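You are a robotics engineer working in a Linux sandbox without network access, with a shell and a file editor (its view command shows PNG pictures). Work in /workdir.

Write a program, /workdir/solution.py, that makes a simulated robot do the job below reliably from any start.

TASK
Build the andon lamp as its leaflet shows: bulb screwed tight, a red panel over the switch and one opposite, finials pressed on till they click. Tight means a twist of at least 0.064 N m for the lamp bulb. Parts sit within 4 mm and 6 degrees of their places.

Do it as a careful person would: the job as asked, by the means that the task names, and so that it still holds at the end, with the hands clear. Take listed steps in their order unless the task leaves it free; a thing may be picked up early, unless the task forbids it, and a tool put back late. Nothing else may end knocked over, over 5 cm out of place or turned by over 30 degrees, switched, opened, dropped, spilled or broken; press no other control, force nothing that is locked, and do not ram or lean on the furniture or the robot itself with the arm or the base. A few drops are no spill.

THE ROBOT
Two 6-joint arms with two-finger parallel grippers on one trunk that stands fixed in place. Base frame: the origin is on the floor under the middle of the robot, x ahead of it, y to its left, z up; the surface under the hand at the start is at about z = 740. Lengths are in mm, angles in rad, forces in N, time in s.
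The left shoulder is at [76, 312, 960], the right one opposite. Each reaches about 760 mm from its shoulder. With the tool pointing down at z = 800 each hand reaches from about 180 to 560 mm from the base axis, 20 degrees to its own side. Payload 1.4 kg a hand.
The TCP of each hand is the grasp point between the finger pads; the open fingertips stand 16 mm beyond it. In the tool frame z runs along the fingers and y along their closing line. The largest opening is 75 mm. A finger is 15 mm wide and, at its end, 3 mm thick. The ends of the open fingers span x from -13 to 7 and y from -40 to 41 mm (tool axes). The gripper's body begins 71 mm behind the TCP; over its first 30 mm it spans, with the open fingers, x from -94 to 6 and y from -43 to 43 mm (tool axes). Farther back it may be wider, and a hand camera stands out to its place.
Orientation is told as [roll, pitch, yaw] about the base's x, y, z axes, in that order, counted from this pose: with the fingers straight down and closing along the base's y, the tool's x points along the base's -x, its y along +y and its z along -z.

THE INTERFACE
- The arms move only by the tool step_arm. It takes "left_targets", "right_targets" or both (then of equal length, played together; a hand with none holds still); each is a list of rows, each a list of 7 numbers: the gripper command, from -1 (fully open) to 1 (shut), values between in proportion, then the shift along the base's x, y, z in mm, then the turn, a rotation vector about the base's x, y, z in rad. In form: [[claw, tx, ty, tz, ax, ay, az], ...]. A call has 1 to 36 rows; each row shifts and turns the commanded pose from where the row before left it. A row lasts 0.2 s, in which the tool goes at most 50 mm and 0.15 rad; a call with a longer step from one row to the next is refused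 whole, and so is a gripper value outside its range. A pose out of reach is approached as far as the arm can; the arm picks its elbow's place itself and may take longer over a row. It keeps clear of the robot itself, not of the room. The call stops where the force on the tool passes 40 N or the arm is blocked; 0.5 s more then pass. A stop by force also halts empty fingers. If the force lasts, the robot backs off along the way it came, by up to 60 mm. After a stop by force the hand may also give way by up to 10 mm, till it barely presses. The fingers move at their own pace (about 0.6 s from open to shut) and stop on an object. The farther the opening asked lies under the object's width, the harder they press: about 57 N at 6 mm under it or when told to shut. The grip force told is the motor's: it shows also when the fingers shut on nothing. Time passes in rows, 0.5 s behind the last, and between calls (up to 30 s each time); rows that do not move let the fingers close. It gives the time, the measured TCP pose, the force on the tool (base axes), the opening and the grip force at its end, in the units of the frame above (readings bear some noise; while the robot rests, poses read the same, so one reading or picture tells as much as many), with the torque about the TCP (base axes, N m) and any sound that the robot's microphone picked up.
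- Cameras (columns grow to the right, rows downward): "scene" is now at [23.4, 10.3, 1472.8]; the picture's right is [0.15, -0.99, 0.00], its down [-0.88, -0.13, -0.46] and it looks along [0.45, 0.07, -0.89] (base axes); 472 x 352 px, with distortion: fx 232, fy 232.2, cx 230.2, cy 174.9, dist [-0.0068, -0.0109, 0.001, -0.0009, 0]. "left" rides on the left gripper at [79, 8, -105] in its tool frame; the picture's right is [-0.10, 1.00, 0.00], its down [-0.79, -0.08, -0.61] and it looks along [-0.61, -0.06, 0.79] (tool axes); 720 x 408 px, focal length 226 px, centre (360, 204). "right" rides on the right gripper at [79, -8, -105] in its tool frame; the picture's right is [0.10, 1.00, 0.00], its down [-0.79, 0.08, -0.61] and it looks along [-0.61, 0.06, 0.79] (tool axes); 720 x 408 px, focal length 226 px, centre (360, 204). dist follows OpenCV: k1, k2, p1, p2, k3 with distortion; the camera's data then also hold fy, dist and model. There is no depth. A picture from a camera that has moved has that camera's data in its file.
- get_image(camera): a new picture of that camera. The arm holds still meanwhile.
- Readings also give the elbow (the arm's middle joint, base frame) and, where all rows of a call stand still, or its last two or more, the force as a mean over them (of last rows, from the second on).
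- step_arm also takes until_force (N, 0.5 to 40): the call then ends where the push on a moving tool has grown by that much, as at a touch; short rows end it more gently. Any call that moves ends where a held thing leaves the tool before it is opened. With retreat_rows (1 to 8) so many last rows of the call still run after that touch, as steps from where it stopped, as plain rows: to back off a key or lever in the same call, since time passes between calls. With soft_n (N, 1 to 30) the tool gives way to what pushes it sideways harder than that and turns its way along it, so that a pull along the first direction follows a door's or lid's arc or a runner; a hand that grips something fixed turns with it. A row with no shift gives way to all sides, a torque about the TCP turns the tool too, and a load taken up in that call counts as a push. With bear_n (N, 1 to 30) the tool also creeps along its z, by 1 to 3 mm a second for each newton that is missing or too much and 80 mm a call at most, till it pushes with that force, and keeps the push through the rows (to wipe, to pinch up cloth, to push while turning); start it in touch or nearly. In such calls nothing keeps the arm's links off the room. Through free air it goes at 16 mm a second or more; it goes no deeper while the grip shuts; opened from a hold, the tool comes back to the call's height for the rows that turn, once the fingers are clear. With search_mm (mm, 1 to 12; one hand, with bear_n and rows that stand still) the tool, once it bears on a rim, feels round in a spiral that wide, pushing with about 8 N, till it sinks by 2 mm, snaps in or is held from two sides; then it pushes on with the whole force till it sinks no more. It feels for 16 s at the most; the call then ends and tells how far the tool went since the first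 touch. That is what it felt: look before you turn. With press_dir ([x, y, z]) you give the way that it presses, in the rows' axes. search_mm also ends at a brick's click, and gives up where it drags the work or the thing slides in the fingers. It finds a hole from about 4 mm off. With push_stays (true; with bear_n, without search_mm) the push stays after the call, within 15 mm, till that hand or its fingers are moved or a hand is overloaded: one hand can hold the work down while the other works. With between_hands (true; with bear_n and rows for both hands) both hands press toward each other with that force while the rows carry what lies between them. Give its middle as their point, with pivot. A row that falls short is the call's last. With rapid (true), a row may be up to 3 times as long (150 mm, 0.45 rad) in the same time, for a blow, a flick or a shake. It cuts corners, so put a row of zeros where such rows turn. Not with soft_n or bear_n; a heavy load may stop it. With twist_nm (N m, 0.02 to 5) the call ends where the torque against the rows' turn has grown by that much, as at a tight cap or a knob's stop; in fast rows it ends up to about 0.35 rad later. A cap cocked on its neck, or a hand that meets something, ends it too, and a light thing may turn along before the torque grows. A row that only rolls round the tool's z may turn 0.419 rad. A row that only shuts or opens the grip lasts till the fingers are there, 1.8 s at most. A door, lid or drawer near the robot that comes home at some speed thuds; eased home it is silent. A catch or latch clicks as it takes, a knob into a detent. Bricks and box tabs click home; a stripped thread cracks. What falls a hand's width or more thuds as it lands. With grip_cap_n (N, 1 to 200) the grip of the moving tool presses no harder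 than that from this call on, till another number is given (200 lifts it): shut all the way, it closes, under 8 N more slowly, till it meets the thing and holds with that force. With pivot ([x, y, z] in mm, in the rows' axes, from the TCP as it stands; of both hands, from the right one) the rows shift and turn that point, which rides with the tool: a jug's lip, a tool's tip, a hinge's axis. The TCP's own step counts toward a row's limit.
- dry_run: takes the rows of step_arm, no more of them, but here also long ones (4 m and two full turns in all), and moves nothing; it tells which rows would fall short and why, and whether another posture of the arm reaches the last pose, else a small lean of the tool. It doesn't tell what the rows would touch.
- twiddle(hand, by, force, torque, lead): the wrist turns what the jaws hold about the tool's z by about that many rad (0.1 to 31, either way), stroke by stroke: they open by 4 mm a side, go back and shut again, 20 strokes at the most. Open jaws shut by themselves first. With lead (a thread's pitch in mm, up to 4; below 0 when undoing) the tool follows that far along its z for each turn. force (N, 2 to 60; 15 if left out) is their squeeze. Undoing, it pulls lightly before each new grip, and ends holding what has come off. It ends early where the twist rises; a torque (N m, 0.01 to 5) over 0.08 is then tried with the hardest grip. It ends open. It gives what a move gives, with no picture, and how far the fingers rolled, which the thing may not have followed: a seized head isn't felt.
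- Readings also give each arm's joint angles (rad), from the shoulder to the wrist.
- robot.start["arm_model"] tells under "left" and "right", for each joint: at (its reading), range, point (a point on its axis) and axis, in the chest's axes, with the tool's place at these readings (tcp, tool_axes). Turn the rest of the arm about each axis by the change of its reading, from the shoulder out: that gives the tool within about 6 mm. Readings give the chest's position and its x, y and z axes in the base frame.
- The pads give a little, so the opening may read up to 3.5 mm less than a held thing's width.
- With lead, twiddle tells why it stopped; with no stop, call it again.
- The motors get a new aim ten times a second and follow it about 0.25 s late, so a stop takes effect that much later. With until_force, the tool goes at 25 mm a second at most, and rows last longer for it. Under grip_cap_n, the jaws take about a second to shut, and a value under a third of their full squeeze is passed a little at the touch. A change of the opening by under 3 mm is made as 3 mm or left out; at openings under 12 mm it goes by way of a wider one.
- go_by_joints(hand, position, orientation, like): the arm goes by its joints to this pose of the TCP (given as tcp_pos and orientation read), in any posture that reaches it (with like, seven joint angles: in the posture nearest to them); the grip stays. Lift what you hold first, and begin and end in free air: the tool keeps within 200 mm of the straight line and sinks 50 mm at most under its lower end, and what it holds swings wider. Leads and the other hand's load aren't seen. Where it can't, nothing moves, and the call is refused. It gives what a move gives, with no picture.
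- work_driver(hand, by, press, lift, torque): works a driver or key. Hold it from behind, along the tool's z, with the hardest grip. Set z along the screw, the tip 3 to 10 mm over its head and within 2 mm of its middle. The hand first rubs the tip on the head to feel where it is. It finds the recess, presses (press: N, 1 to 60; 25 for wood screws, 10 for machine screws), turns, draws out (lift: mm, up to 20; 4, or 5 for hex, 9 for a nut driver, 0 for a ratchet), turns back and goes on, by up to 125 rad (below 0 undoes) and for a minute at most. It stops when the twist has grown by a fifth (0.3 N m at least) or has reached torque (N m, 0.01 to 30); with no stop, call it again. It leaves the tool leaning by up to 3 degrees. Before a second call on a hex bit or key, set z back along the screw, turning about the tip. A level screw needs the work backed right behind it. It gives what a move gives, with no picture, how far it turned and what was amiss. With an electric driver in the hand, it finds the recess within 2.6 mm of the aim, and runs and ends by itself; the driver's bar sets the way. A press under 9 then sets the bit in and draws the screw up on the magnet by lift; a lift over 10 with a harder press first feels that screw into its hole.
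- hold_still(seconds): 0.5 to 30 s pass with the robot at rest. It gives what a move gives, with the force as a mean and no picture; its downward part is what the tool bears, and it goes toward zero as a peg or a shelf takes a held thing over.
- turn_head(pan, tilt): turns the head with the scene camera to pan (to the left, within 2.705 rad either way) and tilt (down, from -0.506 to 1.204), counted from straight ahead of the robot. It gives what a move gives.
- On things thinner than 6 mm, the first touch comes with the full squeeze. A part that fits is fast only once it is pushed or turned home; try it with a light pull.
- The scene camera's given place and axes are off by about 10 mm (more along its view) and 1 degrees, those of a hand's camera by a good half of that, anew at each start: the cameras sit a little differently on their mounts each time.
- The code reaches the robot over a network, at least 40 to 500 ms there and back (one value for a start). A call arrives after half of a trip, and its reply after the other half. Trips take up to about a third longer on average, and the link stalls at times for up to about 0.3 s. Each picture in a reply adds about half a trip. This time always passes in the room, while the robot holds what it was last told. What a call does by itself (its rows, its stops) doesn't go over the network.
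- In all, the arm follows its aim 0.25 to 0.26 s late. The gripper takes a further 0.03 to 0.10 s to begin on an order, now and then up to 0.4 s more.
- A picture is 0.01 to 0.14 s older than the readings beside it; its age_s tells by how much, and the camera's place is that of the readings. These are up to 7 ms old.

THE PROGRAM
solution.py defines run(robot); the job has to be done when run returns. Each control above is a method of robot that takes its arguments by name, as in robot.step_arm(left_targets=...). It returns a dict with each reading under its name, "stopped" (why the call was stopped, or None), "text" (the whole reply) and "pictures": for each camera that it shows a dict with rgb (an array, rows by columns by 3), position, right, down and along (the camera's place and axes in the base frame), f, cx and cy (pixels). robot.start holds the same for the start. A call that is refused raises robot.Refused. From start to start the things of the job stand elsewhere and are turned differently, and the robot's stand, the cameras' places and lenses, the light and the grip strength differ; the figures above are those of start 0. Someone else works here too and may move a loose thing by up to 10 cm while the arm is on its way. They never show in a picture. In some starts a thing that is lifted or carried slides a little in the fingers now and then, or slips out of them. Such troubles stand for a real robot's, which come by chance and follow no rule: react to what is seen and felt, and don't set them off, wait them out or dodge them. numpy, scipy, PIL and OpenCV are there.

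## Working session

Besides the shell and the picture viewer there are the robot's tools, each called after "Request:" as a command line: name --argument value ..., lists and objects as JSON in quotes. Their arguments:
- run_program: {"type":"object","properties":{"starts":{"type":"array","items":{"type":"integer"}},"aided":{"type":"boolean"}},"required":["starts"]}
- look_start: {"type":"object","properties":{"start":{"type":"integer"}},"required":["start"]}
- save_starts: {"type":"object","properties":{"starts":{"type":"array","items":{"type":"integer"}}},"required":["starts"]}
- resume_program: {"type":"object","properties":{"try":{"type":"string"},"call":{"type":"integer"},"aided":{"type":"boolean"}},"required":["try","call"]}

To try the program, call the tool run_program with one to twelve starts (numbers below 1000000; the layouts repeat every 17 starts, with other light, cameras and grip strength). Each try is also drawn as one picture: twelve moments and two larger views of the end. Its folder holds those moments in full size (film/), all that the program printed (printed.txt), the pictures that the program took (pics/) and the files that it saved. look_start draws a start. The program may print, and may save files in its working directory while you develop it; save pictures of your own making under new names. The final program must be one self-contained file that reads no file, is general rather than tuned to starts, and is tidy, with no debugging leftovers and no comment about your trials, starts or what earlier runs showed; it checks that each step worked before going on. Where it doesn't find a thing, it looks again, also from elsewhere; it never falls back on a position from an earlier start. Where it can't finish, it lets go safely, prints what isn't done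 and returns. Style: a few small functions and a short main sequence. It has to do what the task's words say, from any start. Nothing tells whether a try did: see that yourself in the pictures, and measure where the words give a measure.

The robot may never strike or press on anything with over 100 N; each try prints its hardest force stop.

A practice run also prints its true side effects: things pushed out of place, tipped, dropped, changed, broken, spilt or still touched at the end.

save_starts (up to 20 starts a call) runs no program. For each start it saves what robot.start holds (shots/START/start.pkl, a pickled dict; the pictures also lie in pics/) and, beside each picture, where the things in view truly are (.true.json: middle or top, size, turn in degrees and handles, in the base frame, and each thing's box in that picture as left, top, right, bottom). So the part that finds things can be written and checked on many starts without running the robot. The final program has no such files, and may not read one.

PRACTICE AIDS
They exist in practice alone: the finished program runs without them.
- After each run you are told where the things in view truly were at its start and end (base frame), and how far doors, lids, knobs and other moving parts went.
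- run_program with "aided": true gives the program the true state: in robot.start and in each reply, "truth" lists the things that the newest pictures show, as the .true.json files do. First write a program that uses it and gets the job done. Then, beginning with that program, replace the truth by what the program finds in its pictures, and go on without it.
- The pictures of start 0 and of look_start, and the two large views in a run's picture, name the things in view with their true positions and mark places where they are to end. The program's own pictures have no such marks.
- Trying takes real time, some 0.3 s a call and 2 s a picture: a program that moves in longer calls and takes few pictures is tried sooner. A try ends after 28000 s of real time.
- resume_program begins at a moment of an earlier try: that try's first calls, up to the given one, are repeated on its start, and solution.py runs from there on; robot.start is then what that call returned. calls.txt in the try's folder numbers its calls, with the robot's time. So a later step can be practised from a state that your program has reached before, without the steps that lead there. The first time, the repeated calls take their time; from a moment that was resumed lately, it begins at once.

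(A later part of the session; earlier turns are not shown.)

View /workdir/runs/038_start157/film.png

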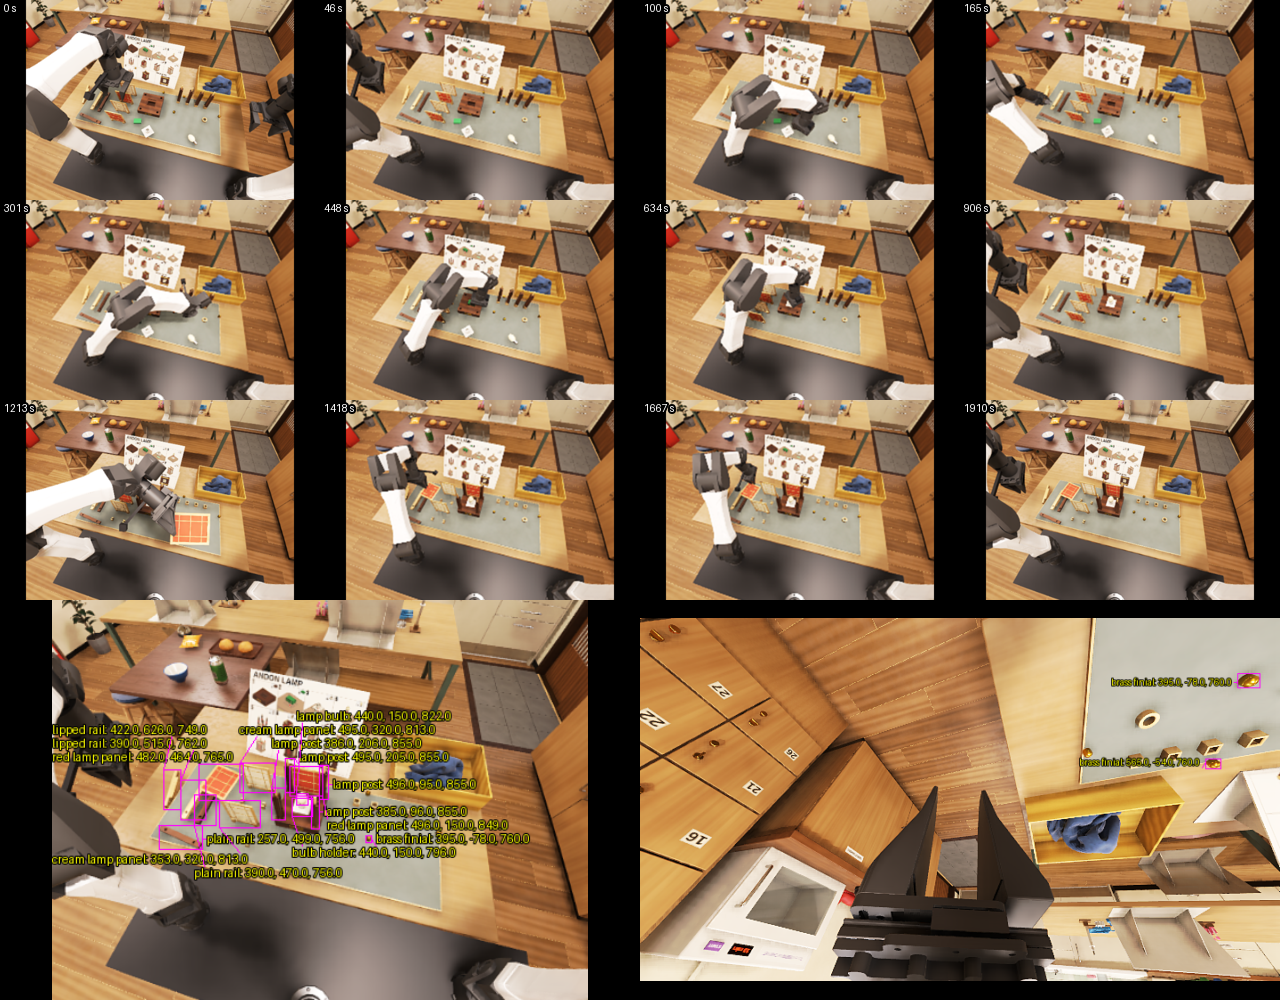

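View /workdir/runs/038_start152/film.png

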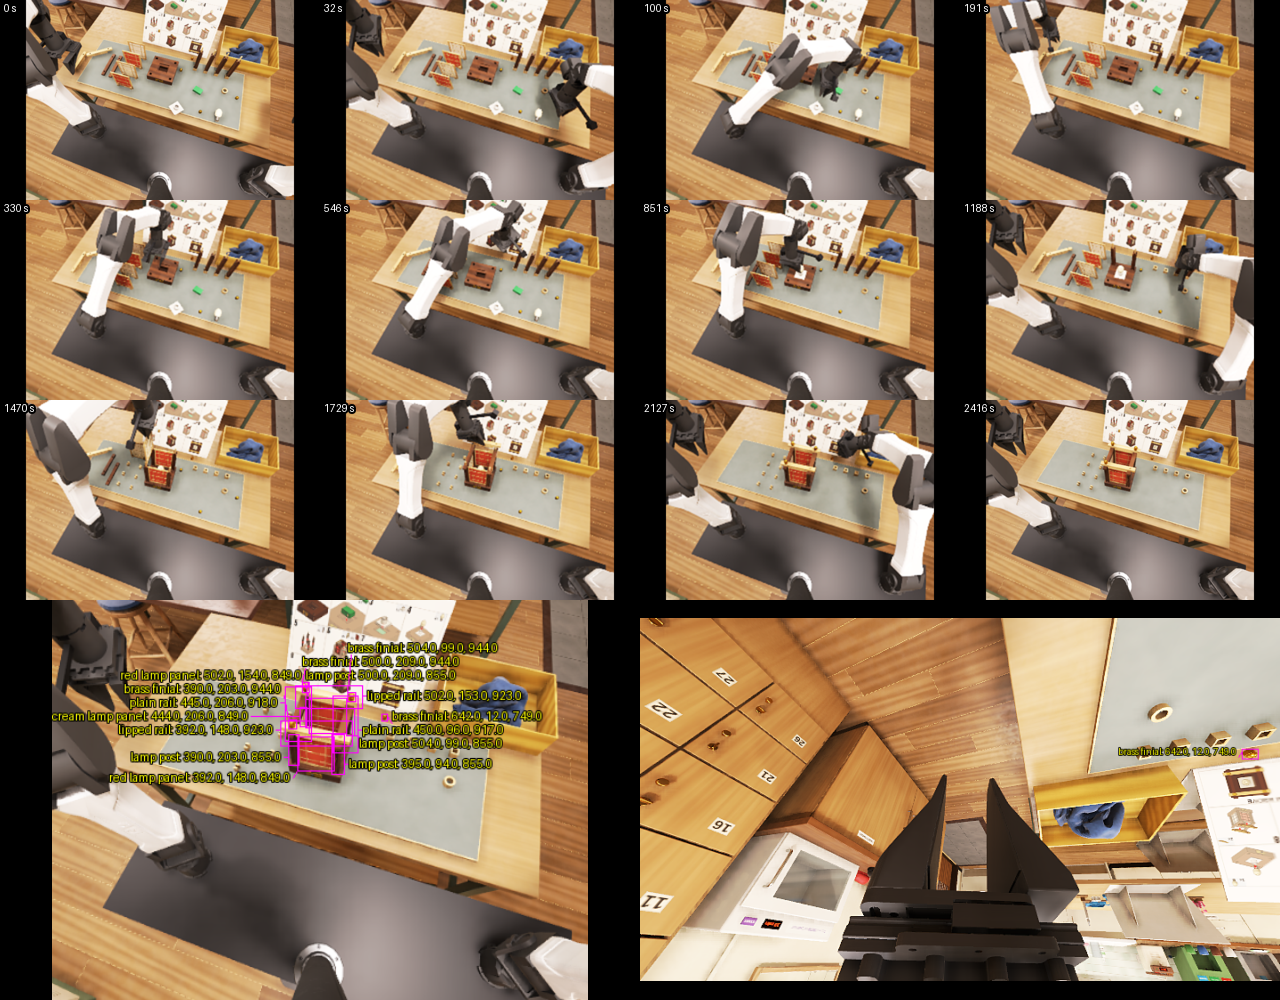

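```bash
cd /workdir && cat src/j_plan.py src/k_seats.py src/p_job.py src/z_main.py
```

```text
# ---------------------------------------------------------------- choosing grasps

def round_pinches(height, width, price=0):
    return [((0, 0, height), np.cos(a) * X + np.sin(a) * Y, width, price) for a in np.arange(12) * np.pi / 12]


PANEL_PINCHES = [((x, 0, z), Y, 4, abs(x) / 30 + (53 - z) / 6) for x in (-32, -16, 0, 16, 32) for z in (53, 38)]
# For each kind of part: its pinches (middle, closing line, width, price), how far past the middle
# the fingertips may reach, and how many turns about its z axis leave it the same.
HOLDS = {
    "battery": ([((0, 0, 5), Y, 30, 0), ((0, 0, 5), X, 46, 2), ((0, 0, 0), Z, 17, 3), ((0, 0, 0), Y, 30, 1)],
                (3.5,), 2),
    "holder": (round_pinches(6, 26.5), (8,), 4),
    "bulb": (round_pinches(10.5, 32), (8, 12), 24),
    "post": ([((0, 0, z), axis, 18.5, 0.3 + z / 100) for z in (-30, -5, 20, 40) for axis in (X, Y)], (12, 4), 4),
    "red panel": (PANEL_PINCHES, (8,), 2),
    "cream panel": (PANEL_PINCHES, (8,), 2),
    "plain rail": ([((x, 0, 0.5), Y, 18.2, abs(x) / 30) for x in (-35, -18, 0, 18, 35)]
                   + [((x, 0, 0), Z, 11, 0.5) for x in (-30, 0, 30, -68, 68)], (3.5, 2), 2),
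    "lipped rail": ([((x, 0, 5), Y, 18.2, abs(x) / 30) for x in (-35, -18, 0, 18, 35)]
                    + [((x, 0, 0), Z, 22, 0.5) for x in (-25, 0, 25)]
                    + [((x, 0, 5.5), Z, 11, 1.0) for x in (-68, 68)], (4, 7), 2),
    "finial": (round_pinches(-2, 15.6) + round_pinches(1, 15.6, 2) + [((0, 0, 0), Z, 18.7, 2)], (2, 4), 24),
    "base": ([((x, 47.2 * s, 30), Y, 48, 0) for x in (-4, -2, 0, 2, 4) for s in (1, -1)], (8,), 1),
}
# The ways of lying, as in LOOKS, in which a part may be put down, and how far it may lean when it is let go.
PUT_DOWN = {"battery": [(0, 0), (0, 0.7)], "holder": [(0, 0), (1, 0)], "bulb": [(0, 0)], "post": [(0, 0)],
            "finial": [(0, 0), (1, 0)], "plain rail": [(0, 0), (0, 0.75)], "lipped rail": [(0, 0), (0, 0.4)]}
COMPACT = ("battery", "holder", "bulb", "finial")
# A grasp: the tool's pose in the part's frame, the width held, a price, the length of the approach, the middle
# between the pads, and the width once a part that was taken askew has turned flat between them.
GRASP = np.dtype([("tool", float, (4, 4)), ("width", float), ("price", float), ("approach", float),
                  ("middle", float, 3), ("narrow", float)])
SPARE, HOVER, SQUEEZED = 13.0, 12.0, 40.0
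LEANING = np.array([0, 0, 0, 0.42, 0, 0])
LAMP_ZONE, PART_ZONE = Shape(box("room", 600, 230, 50)), Shape(box("room", 130, 130, 50))


def swept(x, z):
    """Whether points in the tool's frame lie where the fingers close."""
    return (x < 8) & (x > -9 - 0.9 * (16 - z)) & (z < 17.5)


@functools.cache
def grasps(kind):
    """All ways to hold a kind of part squarely."""
    pinches, overlaps, _ = HOLDS[kind]
    rows = []
    for (middle, axis, width, price), sign, overlap in itertools.product(pinches, (1, -1), overlaps):
        for angle in np.radians(np.arange(0, 360, 5)):
            z = pose(turn=angle * axis)[:3, :3] @ (Y if axis[2] else -Z)
            T = frame(np.cross(sign * axis, z), sign * axis, z, middle - (16 - overlap) * z)
            x, y, z = apply(inv(T), skin(SHAPES[kind], 3)).T
            bumps = swept(x, z) & (abs(y) > width / 2 + 1.5) & (abs(y) < width / 2 + 30)
            bumps |= (z < -58) & (x > -98) & (x < 12) | (z < -88) & (x < 108) & (x > 0)
            if not bumps.any():
                approach = np.clip(42 - z[(x < 8) & (x > -30)].min(), 40, 100)
                rows.append((T, width, price + 0.05 * (max(overlaps) - overlap), approach, middle, width))
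    return np.array(rows, GRASP)


def grasps_askew(part):
    """Grasps that close level, turned aside from the square ones; they serve to carry a part to a better place."""
    holds, up, found = grasps(part.kind), part.pose[2, :3], []
    holds = holds[(abs(holds["tool"][:, :3, 1] @ up) < 0.3) & (holds["tool"][:, :3, 2] @ up < 0)]
    closing = holds["tool"][:, :3, 1]
    levelling = Rotation.from_rotvec(np.cross(up, closing) * (closing @ up)[:, None])
    for angle in (-0.7, -0.45, -0.22, 0, 0.22, 0.45, 0.7):
        turned, turn = holds.copy(), (Rotation.from_rotvec(angle * up) * levelling).as_matrix()
        turned["tool"][:, :3, 3] -= holds["middle"]
        turned["tool"][:, :3] = turn @ turned["tool"][:, :3]
        turned["tool"][:, :3, 3] += holds["middle"]
        x, y, z = apply_each(inv(turned["tool"])[:, None], skin(part.shape, 4)).T
        turned["width"] = np.maximum(2 * (abs(y) * swept(x, z)).max(0), holds["width"] + 0.1)
        turned["price"] += 2 + 5 * abs(angle)
        found.append(turned[turned["width"] < OPEN - SPARE])
    return np.concatenate(found)


def alike(kind, T):
    """All poses in which a part looks as it does at T."""
    return T @ spin(2, np.arange(HOLDS[kind][2]) * 2 * np.pi / HOLDS[kind][2])


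def height_of_hand(arm, tools, widths):
    """How far the hand stays above the board or the table."""
    corners = [(finger.points[:12], s / 2) for finger, s in zip(arm.fingers, (1, -1))]
    corners += [(p - 3 * Z, 0) for p in (arm.palm.points, HEEL.points, MOTOR.points[::2], BRACKET.points)]
    points = np.concatenate([p + np.multiply.outer(widths * s, Y)[:, None] for p, s in corners], axis=1)
    points = points @ tools[:, :3, :3].transpose(0, 2, 1) + tools[:, None, :3, 3]
    height = points[..., 2] - ground(points)
    return np.minimum(height[:, :24].min(1), height[:, 24:].min(1) - 6)


def stance_costs(arm, obstacles, poses, holds, rise, prices=0, exact=True):
    """Costs[pose, grasp] of holding a part at these poses with these grasps: infinite where the arm cannot
    reach or has no room to come and go, along its fingers when empty and straight up with the part.
    Unless it has to be exact, the hand may lean a little to spare the wrist."""
    limit, loose = (200, 0) if exact else (400, 0.42)
    leeway = np.array([[loose], [0.42], [0.42], [loose], [loose]])
    tool = (poses[:, None] @ holds["tool"]).reshape(-1, 4, 4)
    prices = np.broadcast_to(prices + holds["price"], (len(poses), len(holds))).ravel()
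    cost, holds = np.full(len(tool), np.inf), np.tile(holds, len(poses))
    rows = np.flatnonzero((tool[:, 2, 2] < 0.05) & np.isfinite(prices))
    rows = rows[arm.rough_reach(tool[rows]) > -0.3]
    rows = rows[np.argsort(prices[rows] + tool[rows, 2, 2] + RANDOM.uniform(0, 3, len(rows)))[:12 * limit]]
    above = height_of_hand(arm, tool[rows], holds["width"][rows] + SPARE)
    rows, above = rows[above > 0.5], above[above > 0.5]
    if len(rows):
        tool, back = tool[rows], -holds["approach"][rows]
        stances = np.stack([tool, tool @ slid(back / 2, Z), tool @ slid(back, Z),
                            raised(tool, rise / 2), raised(tool, rise)])
        q, reach = arm.angles(stances)
        fair = (reach > 0.03 - leeway) & ((q > LOWEST + 0.03) & (q < HIGHEST - 0.03 + LEANING)).all(2)
        keep = np.flatnonzero(fair.all(0) & (np.ptp(q, axis=0).max(1) < 0.9))
        tilt, reach = np.arccos(-tool[:, 2, 2].clip(-1, 1)), reach.min(0)
        rough = prices[rows] + 12 * (0.2 - reach).clip(0) + 80 * (-0.1 - reach).clip(0) + 1.2 * tilt ** 2
        rough += 0.6 / above.clip(0.3, 6) + sum(3 * (norm((q[0] - bad) * LEVER, axis=1) < 50) for bad in arm.balked)
        keep = keep[np.argsort(rough[keep] + RANDOM.uniform(0, 2, len(keep)))]
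        for batch in np.array_split(keep, len(keep) // limit + 1):
            if len(batch) and (cost < SQUEEZED).sum() < limit / 3:
                q, reach = arm.leaned(stances[:, batch].reshape(-1, 4, 4))
                room = arm_clearance(arm, q, obstacles, np.tile(holds["width"][rows[batch]] + SPARE, 5))
                room = np.where(reach > 0, room, -9).reshape(5, -1).min(0)
                cost[rows[batch]] = rough[batch] + np.select([room > 1, room > -1.5],
                                                             [6 / room.clip(1, 12), SQUEEZED - room], np.inf)
    return cost.reshape(len(poses), -1)


class Move:
    """Take a part with this arm and grasp, and bring it to this pose: its seat, or a rest on the board."""

    def __init__(self, cost=np.inf, part=None, arm=None, hold=None, goal=None):
        self.cost, self.part, self.arm, self.hold, self.goal = cost, part, arm, hold, goal
        self.rest = self.ends = None


def cheapest(moves):
    return min(moves, key=lambda move: move.cost, default=Move())


def first_holds(bench, part, at=None, obstacles=None, askew=False):
    """For each arm that can take a part, or that holds it: the grasps, priced for taking it."""
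    for arm in bench.arms:
        if arm.held is part and at is None:
            return [(arm, np.array([(inv(part.pose), arm.width, 0, arm.approach, 0 * X, arm.width)], GRASP))]
    found, obstacles = [], obstacles or bench.obstacles([part])
    for arm in bench.arms:
        holds = grasps_askew(part) if askew else grasps(part.kind).copy()
        poses = (part.pose if at is None else at)[None]
        holds["price"] = stance_costs(arm, obstacles, poses, holds, part.lift, exact=False)[0]
        found += [(arm, holds[np.isfinite(holds["price"])])]
    return [(arm, holds) for arm, holds in found if len(holds)]


def pick_price(bench, part, obstacles):
    """The price of the cheapest grasp that gets a part away from where it lies."""
    for askew in (False, True)[:1 + (part.kind in COMPACT)]:
        prices = [holds["price"].min() for _, holds in first_holds(bench, part, None, obstacles, askew)]
        if min(prices, default=np.inf) < 7:
            break
    return min(prices, default=np.inf)


def best_move(bench, part, options, goals, rise, prices=0):
    """The cheapest way to bring a part to one of the goals with one of the arms and grasps on offer."""
    moves = []
    for arm, holds in options:
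        cost = stance_costs(arm, bench.obstacles([part]), goals, holds, rise, np.reshape(prices, (-1, 1)))
        goal, k = np.unravel_index(cost.argmin(), cost.shape)
        moves.append(Move(cost[goal, k], part, arm, holds[k], goals[goal]))
    return cheapest(moves)


def free_spots(bench, part, rest, lean, count, shun):
    """Poses, drawn at random, in which a part could be put down on the board, clear of the lamp and the shunned."""
    lying = pose(turn=lean) @ LOOKS[part.kind][1][rest]
    lying = raised(lying, 4 * lean.any() - apply(lying, part.shape.points)[:, 2].min())
    poses = spin(2, RANDOM.uniform(0, 2 * np.pi, 600)) @ lying
    poses[:, :2, 3] = RANDOM.uniform([-170, -400], [90, 400], (600, 2))
    zones = [(LAMP_ZONE, bench.base.pose)] + [(PART_ZONE, pose(thing.pose[:3, 3])) for thing in shun]
    room = bench.obstacles([part], zones).clearance(part.shape, poses, 10, berth=20)
    on_board = ground(apply_each(poses[:, None], 1.1 * part.shape.points[::3])).min(1) == 0
    return poses[np.argsort(-room - 100 * on_board)[:min(count, (on_board & (room > 0)).sum())]]


def way_to_rest(bench, part, options, rest, lean, count, shun=()):
    """The cheapest move to one of some free spots, where the part is let go with this lean from its rest."""
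    goals = [T for spot in free_spots(bench, part, rest, lean, count, shun) for T in alike(part.kind, spot)]
    move = best_move(bench, part, options, np.array(goals), LIFT, norm(lean)) if goals else Move()
    if move.cost < np.inf:
        move.rest, move.ends = rest, level(part.kind, rest, move.goal)
    return move


def way_down(bench, part):
    """A last resort: the move that leaves the held part anywhere, lying as flat as the hand can bring it."""
    leans = itertools.product(np.arange(0, 1.6, 0.25), spin(2, np.arange(8) * np.pi / 4)[:, :3, 0])
    moves = (way_to_rest(bench, part, first_holds(bench, part), 0, angle * axis, 30) for angle, axis in leans)
    return next((move for move in moves if move.cost < SQUEEZED), Move())


def detour(bench, part, options, shun):
    """A move that puts a part down where the rest of its way to a seat is cheap."""
    moves, seat = [], bench.next_seat(part.kind)
    for _, (rest, lean) in itertools.product(range(10), PUT_DOWN.get(part.kind, ()) if options else ()):
        move = way_to_rest(bench, part, options, rest, lean * X, 4, shun)
        if move.cost < np.inf:
            move.cost += min(seat.best_move(bench, part, first_holds(bench, part, move.ends)).cost, 40)
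            moves.append(move)
        if sum(move.cost < 25 for move in moves) > 4 or len(moves) > 9:
            break
    return cheapest(moves)


def way_aside(bench, part, shun=()):
    """The cheapest detour, with a grasp askew if the square ones are dear."""
    move = detour(bench, part, first_holds(bench, part), shun)
    if move.cost > 13 and part.kind in COMPACT and not bench.held():
        return cheapest([move, detour(bench, part, first_holds(bench, part, askew=True), shun)])
    return move


def in_the_way(bench, part):
    """The things that are best moved before a part is taken."""
    near = [t for t in bench.things if t is not part and not t.seated and t.kind in PUT_DOWN]
    near = sorted(near, key=lambda thing: norm((thing.pose - part.pose)[:2, 3]))[:4]
    best = np.inf, ()
    for others in (c for count in range(5) for c in itertools.combinations(near, count)):
        if 8 * len(others) + 2 < best[0]:
            price = 8 * len(others) + pick_price(bench, part, bench.obstacles([part, *others]))
            best = min(best, (price, others), key=lambda pair: pair[0])
    return best[1]


# ---------------------------------------------------------------- the lamp as the leaflet shows it

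POST_FOOT, POST_TOP = BASE_TOP - 19.6, BASE_TOP + 125.2
ROCKING = np.array([[0, 68, 0], [-68, 0, 0], 0 * Z, X, Y, 0 * Z]) * 0.008
WOBBLY = ROCKING @ ROCKING.T + np.diag(STANDING ** 2) / 2


class Seat:
    """Where a part belongs on the base.

    The part begins to go in at the height entry above that place, and is let go at one of the drops.
    A part with no lead-in goes in corner first: slopes tell how it leans for that, along x and y.
    """

    def __init__(self, base, kind, place, entry, across=False, drops=(0,), posts=(), slopes=(0, 0)):
        self.base, self.kind, self.entry, self.drops, self.posts = base, kind, entry, drops, posts
        self.local, self.slopes = pose(place, across * np.pi / 2 * Z), np.array([*slopes, 0])
        self.part, self.fast, self.presses, self.spurned = None, kind not in ("bulb", "finial"), 0, []

    @property
    def pose(self):
        """The seat follows the base, and the posts that it rests on."""
        T = self.base.pose @ self.local
        if not self.posts or not all(seat.part for seat in self.posts):
            return T
        tops = np.array([apply(seat.part.pose, 70 * Z) for seat in self.posts])
        ought = np.array([apply(seat.pose, 70 * Z) for seat in self.posts])
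        span, usual = tops[-1] - tops[0], ought[-1] - ought[0]
        return nudged(T, np.r_[(tops - ought).mean(0)[:2], 0, 0, 0, np.cross(usual, span)[2] / 110 ** 2])

    def reclaim(self, things):
        """Accepts a part that was taken to be amiss, if it has since been measured in this seat."""
        for part in things:
            if part.kind == self.kind and part.rest is None and not (self.part or part.seated or part in self.spurned):
                off = gap(nearest_alike(part.kind, self.pose, part.pose), part.pose)
                if norm(off[:3]) < 2.5 and norm(off[3:]) < 0.06:
                    self.accept(part)

    def accept(self, part):
        self.part, part.pose = part, nearest_alike(part.kind, self.pose, part.pose)
        part.seated, part.landmark = True, part.kind == "post"
        part.cover = WOBBLY if part.landmark else part.cover

    def doubt(self, part):
        """Notes that a part which is in or about this seat has yet to be examined."""
        part.seated, part.doubted, part.lift = False, True, max(LIFT, self.entry + HOVER)

    def spurn(self):
        """Gives up the part in the seat, so that it is taken out and another one is tried."""
        self.spurned.append(self.part)
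        self.part.seated, self.part, self.presses = False, None, 0

    def aside(self):
        """A panel waits a little inward of its seat, clear of the pins."""
        return -14 * unit((self.pose - self.base.pose)[:3, 3] * [1, 1, 0]) * ("panel" in self.kind)

    def best_move(self, bench, part, options):
        return cheapest(best_move(bench, part, options, alike(self.kind, raised(self.pose, drop)),
                                  self.entry + HOVER - drop, 3 * rank) for rank, drop in enumerate(self.drops))


def lamp_seats(base):
    """All seats in the order of the leaflet."""
    seat = functools.partial(Seat, base)
    posts = {(a, b): seat("post", (55 * a, 55 * b, POST_FOOT + 88), 19.6, slopes=(0.07, 0.07)) for a, b in CORNERS}
    seats = [seat("battery", (0, 0, POCKET_FLOOR + 8.1), 16.5, True, (7, 10), slopes=(0.045, 0.03)),
             seat("holder", (0, 0, RECESS_FLOOR + 15.5), 5.6, slopes=(0.028, 0.028)),
             seat("bulb", (0, 0, RECESS_FLOOR + 31 + 18), 13.3, slopes=(0.1, 0.1)), *posts.values()]

    def sides(kind, height, entry, across, drop):
        way = np.array([across, not across])
        return [seat(kind, (*(55 * s * way), height), entry, across, (0, drop),
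                     [posts[(s, t) if across else (t, s)] for t in (1, -1)]) for s in (1, -1)]

    for kind in ("red panel", "cream panel"):
        seats += sides(kind, BASE_TOP + 62.5, 124.5, kind == "red panel", 20)
    seats += sides("plain rail", POST_TOP + 5.5, 31.5, False, 18) + sides("lipped rail", POST_TOP + 11, 20.5, True, 13)
    return seats + [seat("finial", (55 * a, 55 * b, POST_TOP + 23 + 9.1), 8.5, posts=[post])
                    for (a, b), post in posts.items()]


# ---------------------------------------------------------------- the steps of the job

FINISHED_LAMP = Shape(box("dark", 150, 150, (0, 200)))
EASY_REACH, MOST_DRAWN, HARD_TO_TAKE = 437, 38, 10


def carry(bench, move, seat=None):
    """Carries a move out; a held part for which no move is found time and again is laid down anyhow."""
    held = bench.held()
    if move.cost == np.inf and held:
        held.balks += 3
        move = way_down(bench, held) if held.balks > 12 else move
    if move.cost == np.inf:
        raise Setback("no hand finds a way to do it")
    print("  move", move.part.kind, move.arm.name, round(move.cost, 1), move.part.pose[:3, 3], "to", move.goal[:3, 3], move.rest, np.degrees(np.arccos(-np.array([(T @ move.hold["tool"])[2, 2] for T in (move.part.pose, move.goal)]).clip(-1, 1))).round(), move.hold["width"].round())  #dbg
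    if not held:
        take(bench, move)
    if move.rest is None:
        put_in(bench, seat, move)
    else:
        put_down(bench, move)


def parts_for(bench, seat):
    """The parts that may go into a seat; if none is known, the bench is searched, and then the seat itself."""
    def known():
        return [thing for thing in bench.things if thing.kind == seat.kind and not thing.seated]

    if not known():
        look_round(bench, [seat.kind], 0 * X, 700, (5, 3, 3, 3))
    if not known():
        bench.things.append(Thing(seat.kind, seat.pose))
        seat.doubt(bench.things[-1])
        raise Setback(f"no {seat.kind} is in sight")
    return known()


def way_to_free(bench, part, move):
    """The move, or if that is dear, one that clears the way to the part."""
    others = in_the_way(bench, part) if move.cost > 20 and not bench.held() else ()
    return cheapest(way_aside(bench, other, [part]) for other in others) if others else move


def next_move(bench, seat):
    """The best move towards filling a seat: into the seat, to a handier place, or out of the way."""
    held = bench.held()
    if held and held.kind != seat.kind:
        return way_aside(bench, held)
    parts = [held] if held else parts_for(bench, seat)
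    if seat.spurned and seat.spurned[-1] in parts and seat.spurned[-1].rest is None:
        return way_aside(bench, seat.spurned[-1])
    parts = [part for part in parts if part not in seat.spurned] or parts
    move = cheapest(seat.best_move(bench, part, first_holds(bench, part)) for part in parts)
    move.cost += 3 * held.balks if held else 0
    if move.cost > 9:
        move = cheapest([move] + [way_aside(bench, part) for part in parts])
    part = move.part or parts[RANDOM.integers(len(parts))]
    move = way_to_free(bench, part, move)
    part.doubted = move.cost == np.inf and not held and part.rest is not None
    return move


def fill(bench, seat):
    """One step towards a seat with its part in it and made fast; tells whether it is so."""
    catch_up(bench)
    if not bench.held():
        seat.reclaim(bench.things)
    if not seat.part:
        carry(bench, next_move(bench, seat), seat)
    elif not is_fast(bench, seat):
        (screw_bulb if seat.kind == "bulb" else press_finial)(bench, seat)
    return seat.part and is_fast(bench, seat)


def shut_in(bench, part, home):
    """Whether the lamp, as it will be when a part's turn comes, keeps the hands from that part."""
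    if norm((part.pose - home)[:2, 3]) > 260 or part.balks > 4:
        return False
    order = [seat.kind for seat in bench.seats]
    gone = [t for t in bench.things if t.kind in order[:order.index(part.kind)]] + [part, bench.base]
    lamp = SHAPES["base"] if order.index(part.kind) < 3 else FINISHED_LAMP
    price = pick_price(bench, part, bench.obstacles(gone, [(lamp, home)]))
    bare = bench.obstacles(thing for thing in bench.things if thing.kind in HOLDS)
    return price > HARD_TO_TAKE and price >= pick_price(bench, part, bare) + 2


def make_room(bench):
    """One step towards a base within easy reach, with no part left where the lamp would shut it in."""
    catch_up(bench)
    if bench.held():
        return carry(bench, way_aside(bench, bench.held()))
    drawn = np.clip(np.mean([inv(arm.footing(arm.errors))[0, 3] for arm in bench.arms]) - EASY_REACH, 0, MOST_DRAWN)
    goal = home = pose(-drawn * (drawn > 15) * X)
    trapped = [part for part in bench.loose() if shut_in(bench, part, home)]
    for part in trapped:
        bare = bench.obstacles([part, bench.base], [(SHAPES["base"], home)])
        if part.pose[0, 3] > 60 and abs(part.pose[1, 3]) < 130 and pick_price(bench, part, bare) > HARD_TO_TAKE / 2:
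            goal = pose(-60 * X) @ home
    if norm((goal - bench.base.pose)[:2, 3]) > 7:
        track = Obstacles([(SHAPES["base"], goal), (SHAPES["base"], bench.base.pose)])
        for part in bench.loose():
            if track.clearance(part.shape, part.pose[None], 5)[0] < 12:
                return carry(bench, way_aside(bench, part))
        return slide_base(bench, goal)
    if trapped:
        part = trapped[0]
        move = way_to_free(bench, part, way_aside(bench, part))
        part.doubted, part.balks = move.cost == np.inf, part.balks + 1
        return carry(bench, move)
    return True


def stand_clear(bench):
    """Lays down what a hand still holds, and parks the arms."""
    if bench.held():
        carry(bench, way_down(bench, bench.held()))
    for arm in bench.arms:
        bench.travel(arm, PARKED, shake=False)
    return True


def persist(bench, name, tries, step, *details):
    """Repeats a step, through all setbacks, till it tells that it is done; tells whether it came to that."""
    trouble = "it takes too many moves"
    for _ in range(tries):
        try:
            if step(bench, *details):
                return True
        except (Setback, bench.robot.Refused) as setback:
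            trouble = setback
            print(f"Setback in the step to {name}: {trouble}.")
        for arm in (arm for arm in bench.arms if arm.lost_hold()):
            bench.lose(arm.held, (arm.tool @ arm.held.pose)[:3, 3])
            arm.held = None
    print(f"Could not {name}: {trouble}.")
    return False


def run(robot):
    bench = Bench(robot)
    bench = resume(bench)  #dbg
    verbs = {"bulb": "screw in", "finial": "press on"}
    job = [(f"{verbs.get(seat.kind, 'put in')} a {seat.kind}", 20, fill, seat) for seat in bench.seats]
    steps = [("calibrate the cameras", 2, calibrate), ("find the board", 2, find_board)]
    steps += [("get a hand's bearings", 6, get_bearings, arm) for arm in bench.arms]
    steps += [("find the parts", 4, survey), ("make room", 20, make_room), *job]
    steps = steps[len(steps) - getattr(bench, "left", len(steps)):]  #dbg
    while steps and persist(bench, *steps[0]):
        steps.pop(0)
        checkpoint(bench, steps)  #dbg
    if steps:
        print("Not done:", ", ".join(name for name, *_ in steps[-len(job):]))
    persist(bench, "draw the hands clear", 6, stand_clear)
    report(bench)  #dbg
```

```bash
cd /workdir && sed -n 1,270p src/m_handle.py
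```

```text
# ---------------------------------------------------------------- taking and setting down

STILL, FINGER_GIVE, PADS = np.zeros(3), 5.0, 9.0
JUST_TAKEN = np.array([0.8, 0.3, 0.8, 0.01, 0.012, 0.01])
SLIPPED = np.array([2, 0.5, 1.5, 0.02, 0.12, 0.02])
EDGE_ON = np.array([0.8, 0.3, 0.8, 0.01, 0.005, 0.01])
LET_GO = np.array([3, 3, 5, 0.12, 0.12, 0.05])
HOME = np.array([0.4, 0.4, 0.5, 0.005, 0.005, 0.01])


def nearest_alike(kind, T, other):
    poses = T @ spin(2, np.arange(0, 2 * np.pi, 0.02)) if kind in ROUND else alike(kind, T)
    poses = np.r_[poses, poses @ UPSIDE_DOWN] if kind in REVERSIBLE else poses
    return poses[(poses[:, :3, :3] * other[:3, :3]).sum((1, 2)).argmax()]


def confirm(bench, arm, part):
    """Corrects the pose of a thing by a picture from where the hand begins its approach."""
    if part is bench.base:
        if bench.look(arm).lamp_amiss:
            raise Setback("the base is not where it was")
        return
    before = part.pose  #dbg
    bench.look(arm, [part])
    print("  seen", round(part.share, 2), round(part.length), mm(gap(before, part.pose)))  #dbg
    if part.share < 0.42 and part.length > 40 and part.unseen < 2:
        part.doubted, part.unseen = True, part.unseen + 1
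        raise Setback(f"the {part.kind} is not where it was")


def close_in(arm, tool):
    """Brings the open fingers round a thing, leading the aim by what they fall short; tells whether they got there."""
    arm.glide(tool, shake=True)
    goal = arm.aim
    for tolerance in (1.5, 3, 4.5):
        if tolerance < norm(gap(tool, arm.tool)[:3]) < 12:
            print("  short", mm(gap(tool, arm.tool)), arm.force)  #dbg
            arm.play(arm.aim + 0.7 * (goal - arm.q) + np.r_[SHAKE[-1:], SHAKE])
    there = norm(gap(tool, arm.tool)[:3]) < 6
    arm.aim = arm.q if there else arm.aim
    return there


def grip(bench, move):
    """Comes to a thing along the fingers, and shuts them on it; gives the pose that the tool was to have."""
    arm, hold, part = move.arm, move.hold, move.part
    if move.cost == np.inf:
        raise Setback("no grasp reaches the part")
    arm.claw = claw_for(hold["width"] + SPARE)
    back = slid(-hold["approach"], Z)
    bench.travel(arm, arm.reachable(part.pose @ hold["tool"] @ back))
    confirm(bench, arm, part)
    tool = part.pose @ hold["tool"]
    shift = norm(gap(arm.tool, tool @ back)[:3])
    if shift > 30:
        raise Setback(f"the {part.kind} has moved")
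    if shift > 2:
        arm.settle(tool @ back, tries=1)
    try:
        if not close_in(arm, tool):
            raise Setback(f"the fingers do not get round the {part.kind}")
        print("  at grasp", mm(gap(tool, arm.tool)), arm.force, true(part.kind, part.pose[:3, 3]))  #dbg
        arm.set_fingers(0, grip_cap_n=15 if part.kind == "bulb" else 200)
        print("  shut", arm.width, hold["width"], arm.reply[arm.name + "_gripper_force"], mm(gap(tool, arm.tool)), arm.force)  #dbg
        if not max(hold["narrow"] - 3.8, 1.2) < arm.width < hold["width"] + 2.5:
            raise Setback(f"the fingers missed the {part.kind}")
    except Setback:
        part.doubted = part is not bench.base
        arm.balked.append(arm.angles(tool)[0])
        let_go(arm, hold)
        raise
    return tool


def take(bench, move):
    """Picks a part up with the grasp of a move."""
    arm, part, tool = move.arm, move.part, grip(bench, move)
    offset, lift = (inv(arm.tool) @ tool)[:3, 3] * [1, 0, 1], part.lift
    part.pose, part.cover = pose(offset) @ inv(move.hold["tool"]), np.diag(SEEN_TWICE ** 2)
    part.landmark, part.lift, part.unseen, part.balks = False, LIFT, 0, 9 * (move.hold["width"] > move.hold["narrow"])
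    arm.held, arm.taken, arm.approach, arm.grip = part, part.pose, move.hold["approach"], arm.width
    arm.glide(raised(arm.tool, lift + 8))


def let_go(arm, hold):
    """Takes the strain off the hand, opens it and draws it back."""
    arm.play([(arm.aim + arm.q) / 2, arm.q])
    arm.set_fingers(hold["width"] + SPARE)
    if arm.held:
        arm.held.pose, arm.held = arm.tool @ arm.held.pose, None
    tool, back = arm.tool, hold["approach"] + 4
    arm.feel(tool, tool[:3, 3], [(0, STILL, STILL, Z), (3 + int(back / 9), -back * tool[:3, 2], STILL, 1.3 * Z)])
    print("  back", mm(gap(tool @ slid(-back, Z), arm.tool)))  #dbg


def grasp_fit(bench, arm, view, spread, sunk=0.0):
    """The held part fitted to a picture; it may have sunk between the pads by about so much."""
    tool = arm.tool
    ways = np.c_[block_diag(tool[:3, :3], tool[:3, :3]) * spread, sunk * np.r_[Z, STILL]]
    return fitted(arm.held.kind, raised(tool @ arm.taken, -sunk / 2), ways @ ways.T, [view], bench.bodies())


def check_grasp(bench, arm, view):
    """Finds where the held part sits in the fingers now, by the hand's own camera."""
    part, fit = arm.held, functools.partial(grasp_fit, bench, arm, view)
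    if "panel" in part.kind:
        firm, slipped = fit(EDGE_ON), fit(EDGE_ON, 4)
        moved = (firm.pose - slipped.pose)[2, 3] > 3.2 and slipped.share > firm.share - 0.03
    else:
        firm, slipped = fit(JUST_TAKEN), fit(SLIPPED, 4)
        moved = slipped.share > max(firm.share + 0.1, 0.4)
    print("  grasp", moved, round(firm.share, 2), round(slipped.share, 2), round(firm.length), mm(gap(arm.tool @ arm.taken, firm.pose)), mm(gap(arm.tool @ arm.taken, slipped.pose)))  #dbg
    part.pose = inv(arm.tool) @ (slipped if moved else firm).pose
    arm.taken = part.pose if moved else arm.taken


def showing_stance(bench, arm):
    """Joint angles in which the head camera sees the face of the held panel, lit from above and against the felt."""
    part, head, n = arm.held, bench.overview, 2000
    facing = spin(0, RANDOM.choice([-1, 1], n) * RANDOM.uniform(1.2, 1.9, n))
    poses = head.pose @ spin(2, RANDOM.uniform(0, 2 * np.pi, n)) @ facing
    poses[:, :3, 3] = RANDOM.uniform([-260, -200, 260], [-160, 200, 360], (n, 3))
    q, reach = arm.angles(poses @ inv(part.pose))
    q = q[reach > 0.1]
    q = q[arm_clearance(arm, q, Obstacles(bench.bodies(), ROOMY), arm.width, (part.shape, part.pose)) >= ROOMY]

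    def worth(angles):
        T = arm.frames(angles)[2] @ part.pose
        shown = insight(head, head.pose, apply(T, skin(part.shape, 20)), head.sees(bench.arm_bodies(arm, angles))) > 0
        return shown.mean() + 0.3 * abs(T[2, 1]) - 0.1 * abs(angles - arm.q).max()

    if not len(q):
        raise Setback(f"the {part.kind} cannot be shown to the head camera")
    return max(q[:60], key=worth)


def show_panel(bench, arm):
    """Measures with the head camera how a held panel has slid and swung; the hand's own sees it only edge on."""
    with through_stops(arm):
        arm.glide(raised(arm.tool, LIFT))
    bench.travel(arm, showing_stance(bench, arm))
    part, tool, view = arm.held, arm.tool, bench.head_view()
    others = view.sees(bench.bodies() + bench.arm_bodies(arm)[2:] + bench.arm_bodies(bench.other(arm)))

    def grasp(x):
        return pose([x[0], 0, x[1] + PADS], x[2] * Y) @ pose(-PADS * Z) @ arm.taken

    def model(x):
        hand = [(part.shape, grasp(x)), *arm.hand()[:2]]
        return [view.sees([(shape, nudged(tool, x[3:]) @ T) for shape, T in hand])]

    fits = [Fit([view], model, [others], [4, 4, 0.2, 1.5, 1.5, 3, 0.007, 0.007, 0.007], 2.0) for _ in range(5)]
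    for swing, fit in zip((0, -1.5, 1.5, -3.5, 3.5), fits):
        fit.y[2] = swing
        fit.share = fit.search((5, 3, 2, 1.2)).refine().support()[0][0]
    best = max(fits, key=lambda fit: fit.share)
    print("  shown", best.x * [1, 1, 1e3, 1, 1, 1, 1e3, 1e3, 1e3], [round(float(f.share), 2) for f in fits])  #dbg
    if best.share > 0.5:
        part.pose = arm.taken = grasp(best.x)


def put_down(bench, move):
    """Sets the held part down on the board."""
    arm, part = move.arm, move.part
    bench.travel(arm, arm.reachable(raised(move.goal, LIFT) @ inv(part.pose)))
    check_grasp(bench, arm, bench.look(arm))
    arm.glide(raised(move.goal, -2) @ inv(part.pose), shake=True)
    let_go(arm, move.hold)
    part.pose, part.rest, part.doubted = move.ends, move.rest, True


def slide_base(bench, goal):
    """Pinches the wall of the battery pocket, and slides the bare base over the board."""
    move = best_move(bench, bench.base, first_holds(bench, bench.base), goal[None], 0)
    arm, _ = move.arm, grip(bench, move)
    tool, middle, aim, moved = arm.tool, bench.base.pose[:3, 3], STILL, np.eye(4)
    end = goal[:3, 3] + FINGER_GIVE * unit(goal[:3, 3] - middle)
    try:
        for _ in range(4):
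            left = (end - apply(moved, middle)) * [1, 1, 0]
            if norm(left) > 3:
                arm.feel(tool, tool[:3, 3], [(0, aim, STILL, -Z), (4 + int(norm(left) / 3), aim + left, STILL, -Z),
                                             (4, aim + left, STILL, -Z)])
                aim, step = aim + left, gap(tool, arm.tool) * [1, 1, 0, 0, 0, 1]
                moved = nudged(tool, step) @ inv(tool)
                print("  slid", mm(gap(tool, arm.tool)), arm.force, arm.width)  #dbg
    finally:
        bench.move_lamp(moved)
        bench.lamp_cover = bench.lamp_cover + np.diag(NUDGED ** 2) * 6
        let_go(arm, move.hold)
    bench.look(arm)
    print("  base", mm(twist(moved))[[0, 1, 5]], mm(twist(bench.base.pose))[[0, 1, 5]])  #dbg


# ---------------------------------------------------------------- putting parts in

def line_up(bench, arm, seat, goal):
    """Brings the held part just over its seat, by the pictures; gives the pose in which it is seated."""
    part, posts = arm.held, [post.part for post in seat.posts]
    height = seat.entry + HOVER
    target = nearest_alike(part.kind, seat.pose, goal)
    bench.travel(arm, arm.reachable(pose(seat.aside()) @ raised(target, height) @ inv(part.pose)))
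    for _ in range(4):
        view = bench.look(arm, posts)
        if view.lamp_amiss:
            raise Setback("the lamp is not where it was")
        check_grasp(bench, arm, view)
        target = nearest_alike(part.kind, seat.pose, goal)
        miss = gap(arm.tool @ part.pose, raised(target, height))
        print("  over", round(view.quality, 2), view.lamp, mm(miss), "lamp", mm(twist(bench.base.pose))[[0, 1, 5]], "seat", (seat.pose - bench.base.pose @ seat.local)[:2, 3], [round(float(p.share), 2) for p in posts], true(part.kind, (arm.tool @ part.pose)[:3, 3]))  #dbg
        if norm(miss[:2]) < 6 and norm(miss[2:] * [1, 150, 150, 150]) < 8:
            return target
        if norm(miss[:2]) > 30:
            break
        arm.settle(raised(target, height) @ inv(part.pose), tries=1)
    raise Setback(f"the {part.kind} does not come into line with its seat")


def height_over(arm, target):
    return (arm.tool @ arm.held.pose - target)[2, 3]


def way_in(arm, seat, mouth):
    """The corner with which the held part leads into the mouth of its seat, and the turn that dips that corner."""
    tool, foot = mouth @ inv(arm.held.pose), foot_of(arm.held, mouth)
    leads = np.array([(a, b, 0) for a, b in CORNERS]) * (seat.slopes > 0)
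    axes = seat.base.pose[:3, :3].T
    leans = np.cross(Z, (leads * seat.slopes) @ axes)
    reach = arm.angles(np.array([pose(foot, lean) @ pose(-foot) @ tool for lean in leans]))[1]
    pick = (reach.clip(None, 0.08) + RANDOM.uniform(0, 0.04, 4)).argmax()
    return leads[pick] @ axes, leans[pick]


def poise(arm, mouth, shift, lean):
    """Holds the part a little over the pose in which it first touches the mouth of its seat, and gives that pose."""
    foot = foot_of(arm.held, mouth)
    rim = pose(foot + shift, lean) @ pose(-foot) @ mouth
    arm.settle(raised(rim, 9) @ inv(arm.held.pose), 1.5)
    print("  near", mm(gap(raised(rim, 9), arm.tool @ arm.held.pose)), shift)  #dbg
    return rim


def work(arm, T, steps):
    """Works the held part through steps about the pose T; gives how high above that pose it ends."""
    arm.feel(T @ inv(arm.held.pose), foot_of(arm.held, T), steps)
    print("  work", mm(gap(T, arm.tool @ arm.held.pose)), steps[-1][3], arm.force, arm.torque * 100, said(arm.reply))  #dbg
    return height_over(arm, T)


def into_hole(arm, seat, mouth):
    """Sets a part on the rim of its hole, takes its height in the fingers from that touch, and sweeps a corner in."""
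    part, (lead, lean) = arm.held, way_in(arm, seat, mouth)
    back = -lead * (3.8 if seat.kind == "post" else 2.6)
    height = work(arm, poise(arm, mouth, back, lean), [(0, 9 * Z, STILL, STILL), (6, -2 * Z, STILL, STILL),
                                                       (5, -2 * Z, STILL, -3 * Z), (3, -2 * Z, STILL, -3 * Z)])
    slip = inv(arm.tool) @ raised(arm.tool, min(-height, 3))
    part.pose, arm.taken = slip @ part.pose, slip @ arm.taken
    return work(arm, mouth, [(0, back - Z, lean, -3 * Z), (10, lead - Z, lean, lead - 3 * Z),
                             (6, -2 * Z, STILL, 0.5 * lead - 3 * Z), (8, -4 * Z, STILL, -3 * Z)]) < -3.5


def into_grooves(arm, seat, mouth):
    """Dips a panel's near corner, and wags it across the groove till it drops; then the far corner likewise."""
    again = arm.held.balks > 2
    mouth = pose(RANDOM.normal(0, 1.2) * again * mouth[:3, 1]) @ mouth
    lead, wag = -mouth[:3, 0] * np.sign(mouth[:3, 0] @ arm.tool[:3, :3] @ [0.3, 0, 1]), mouth[:3, 1]
    back, lean = -1.3 * lead, 0.07 * np.cross(Z, lead)
    poise(arm, mouth, back, lean)
```

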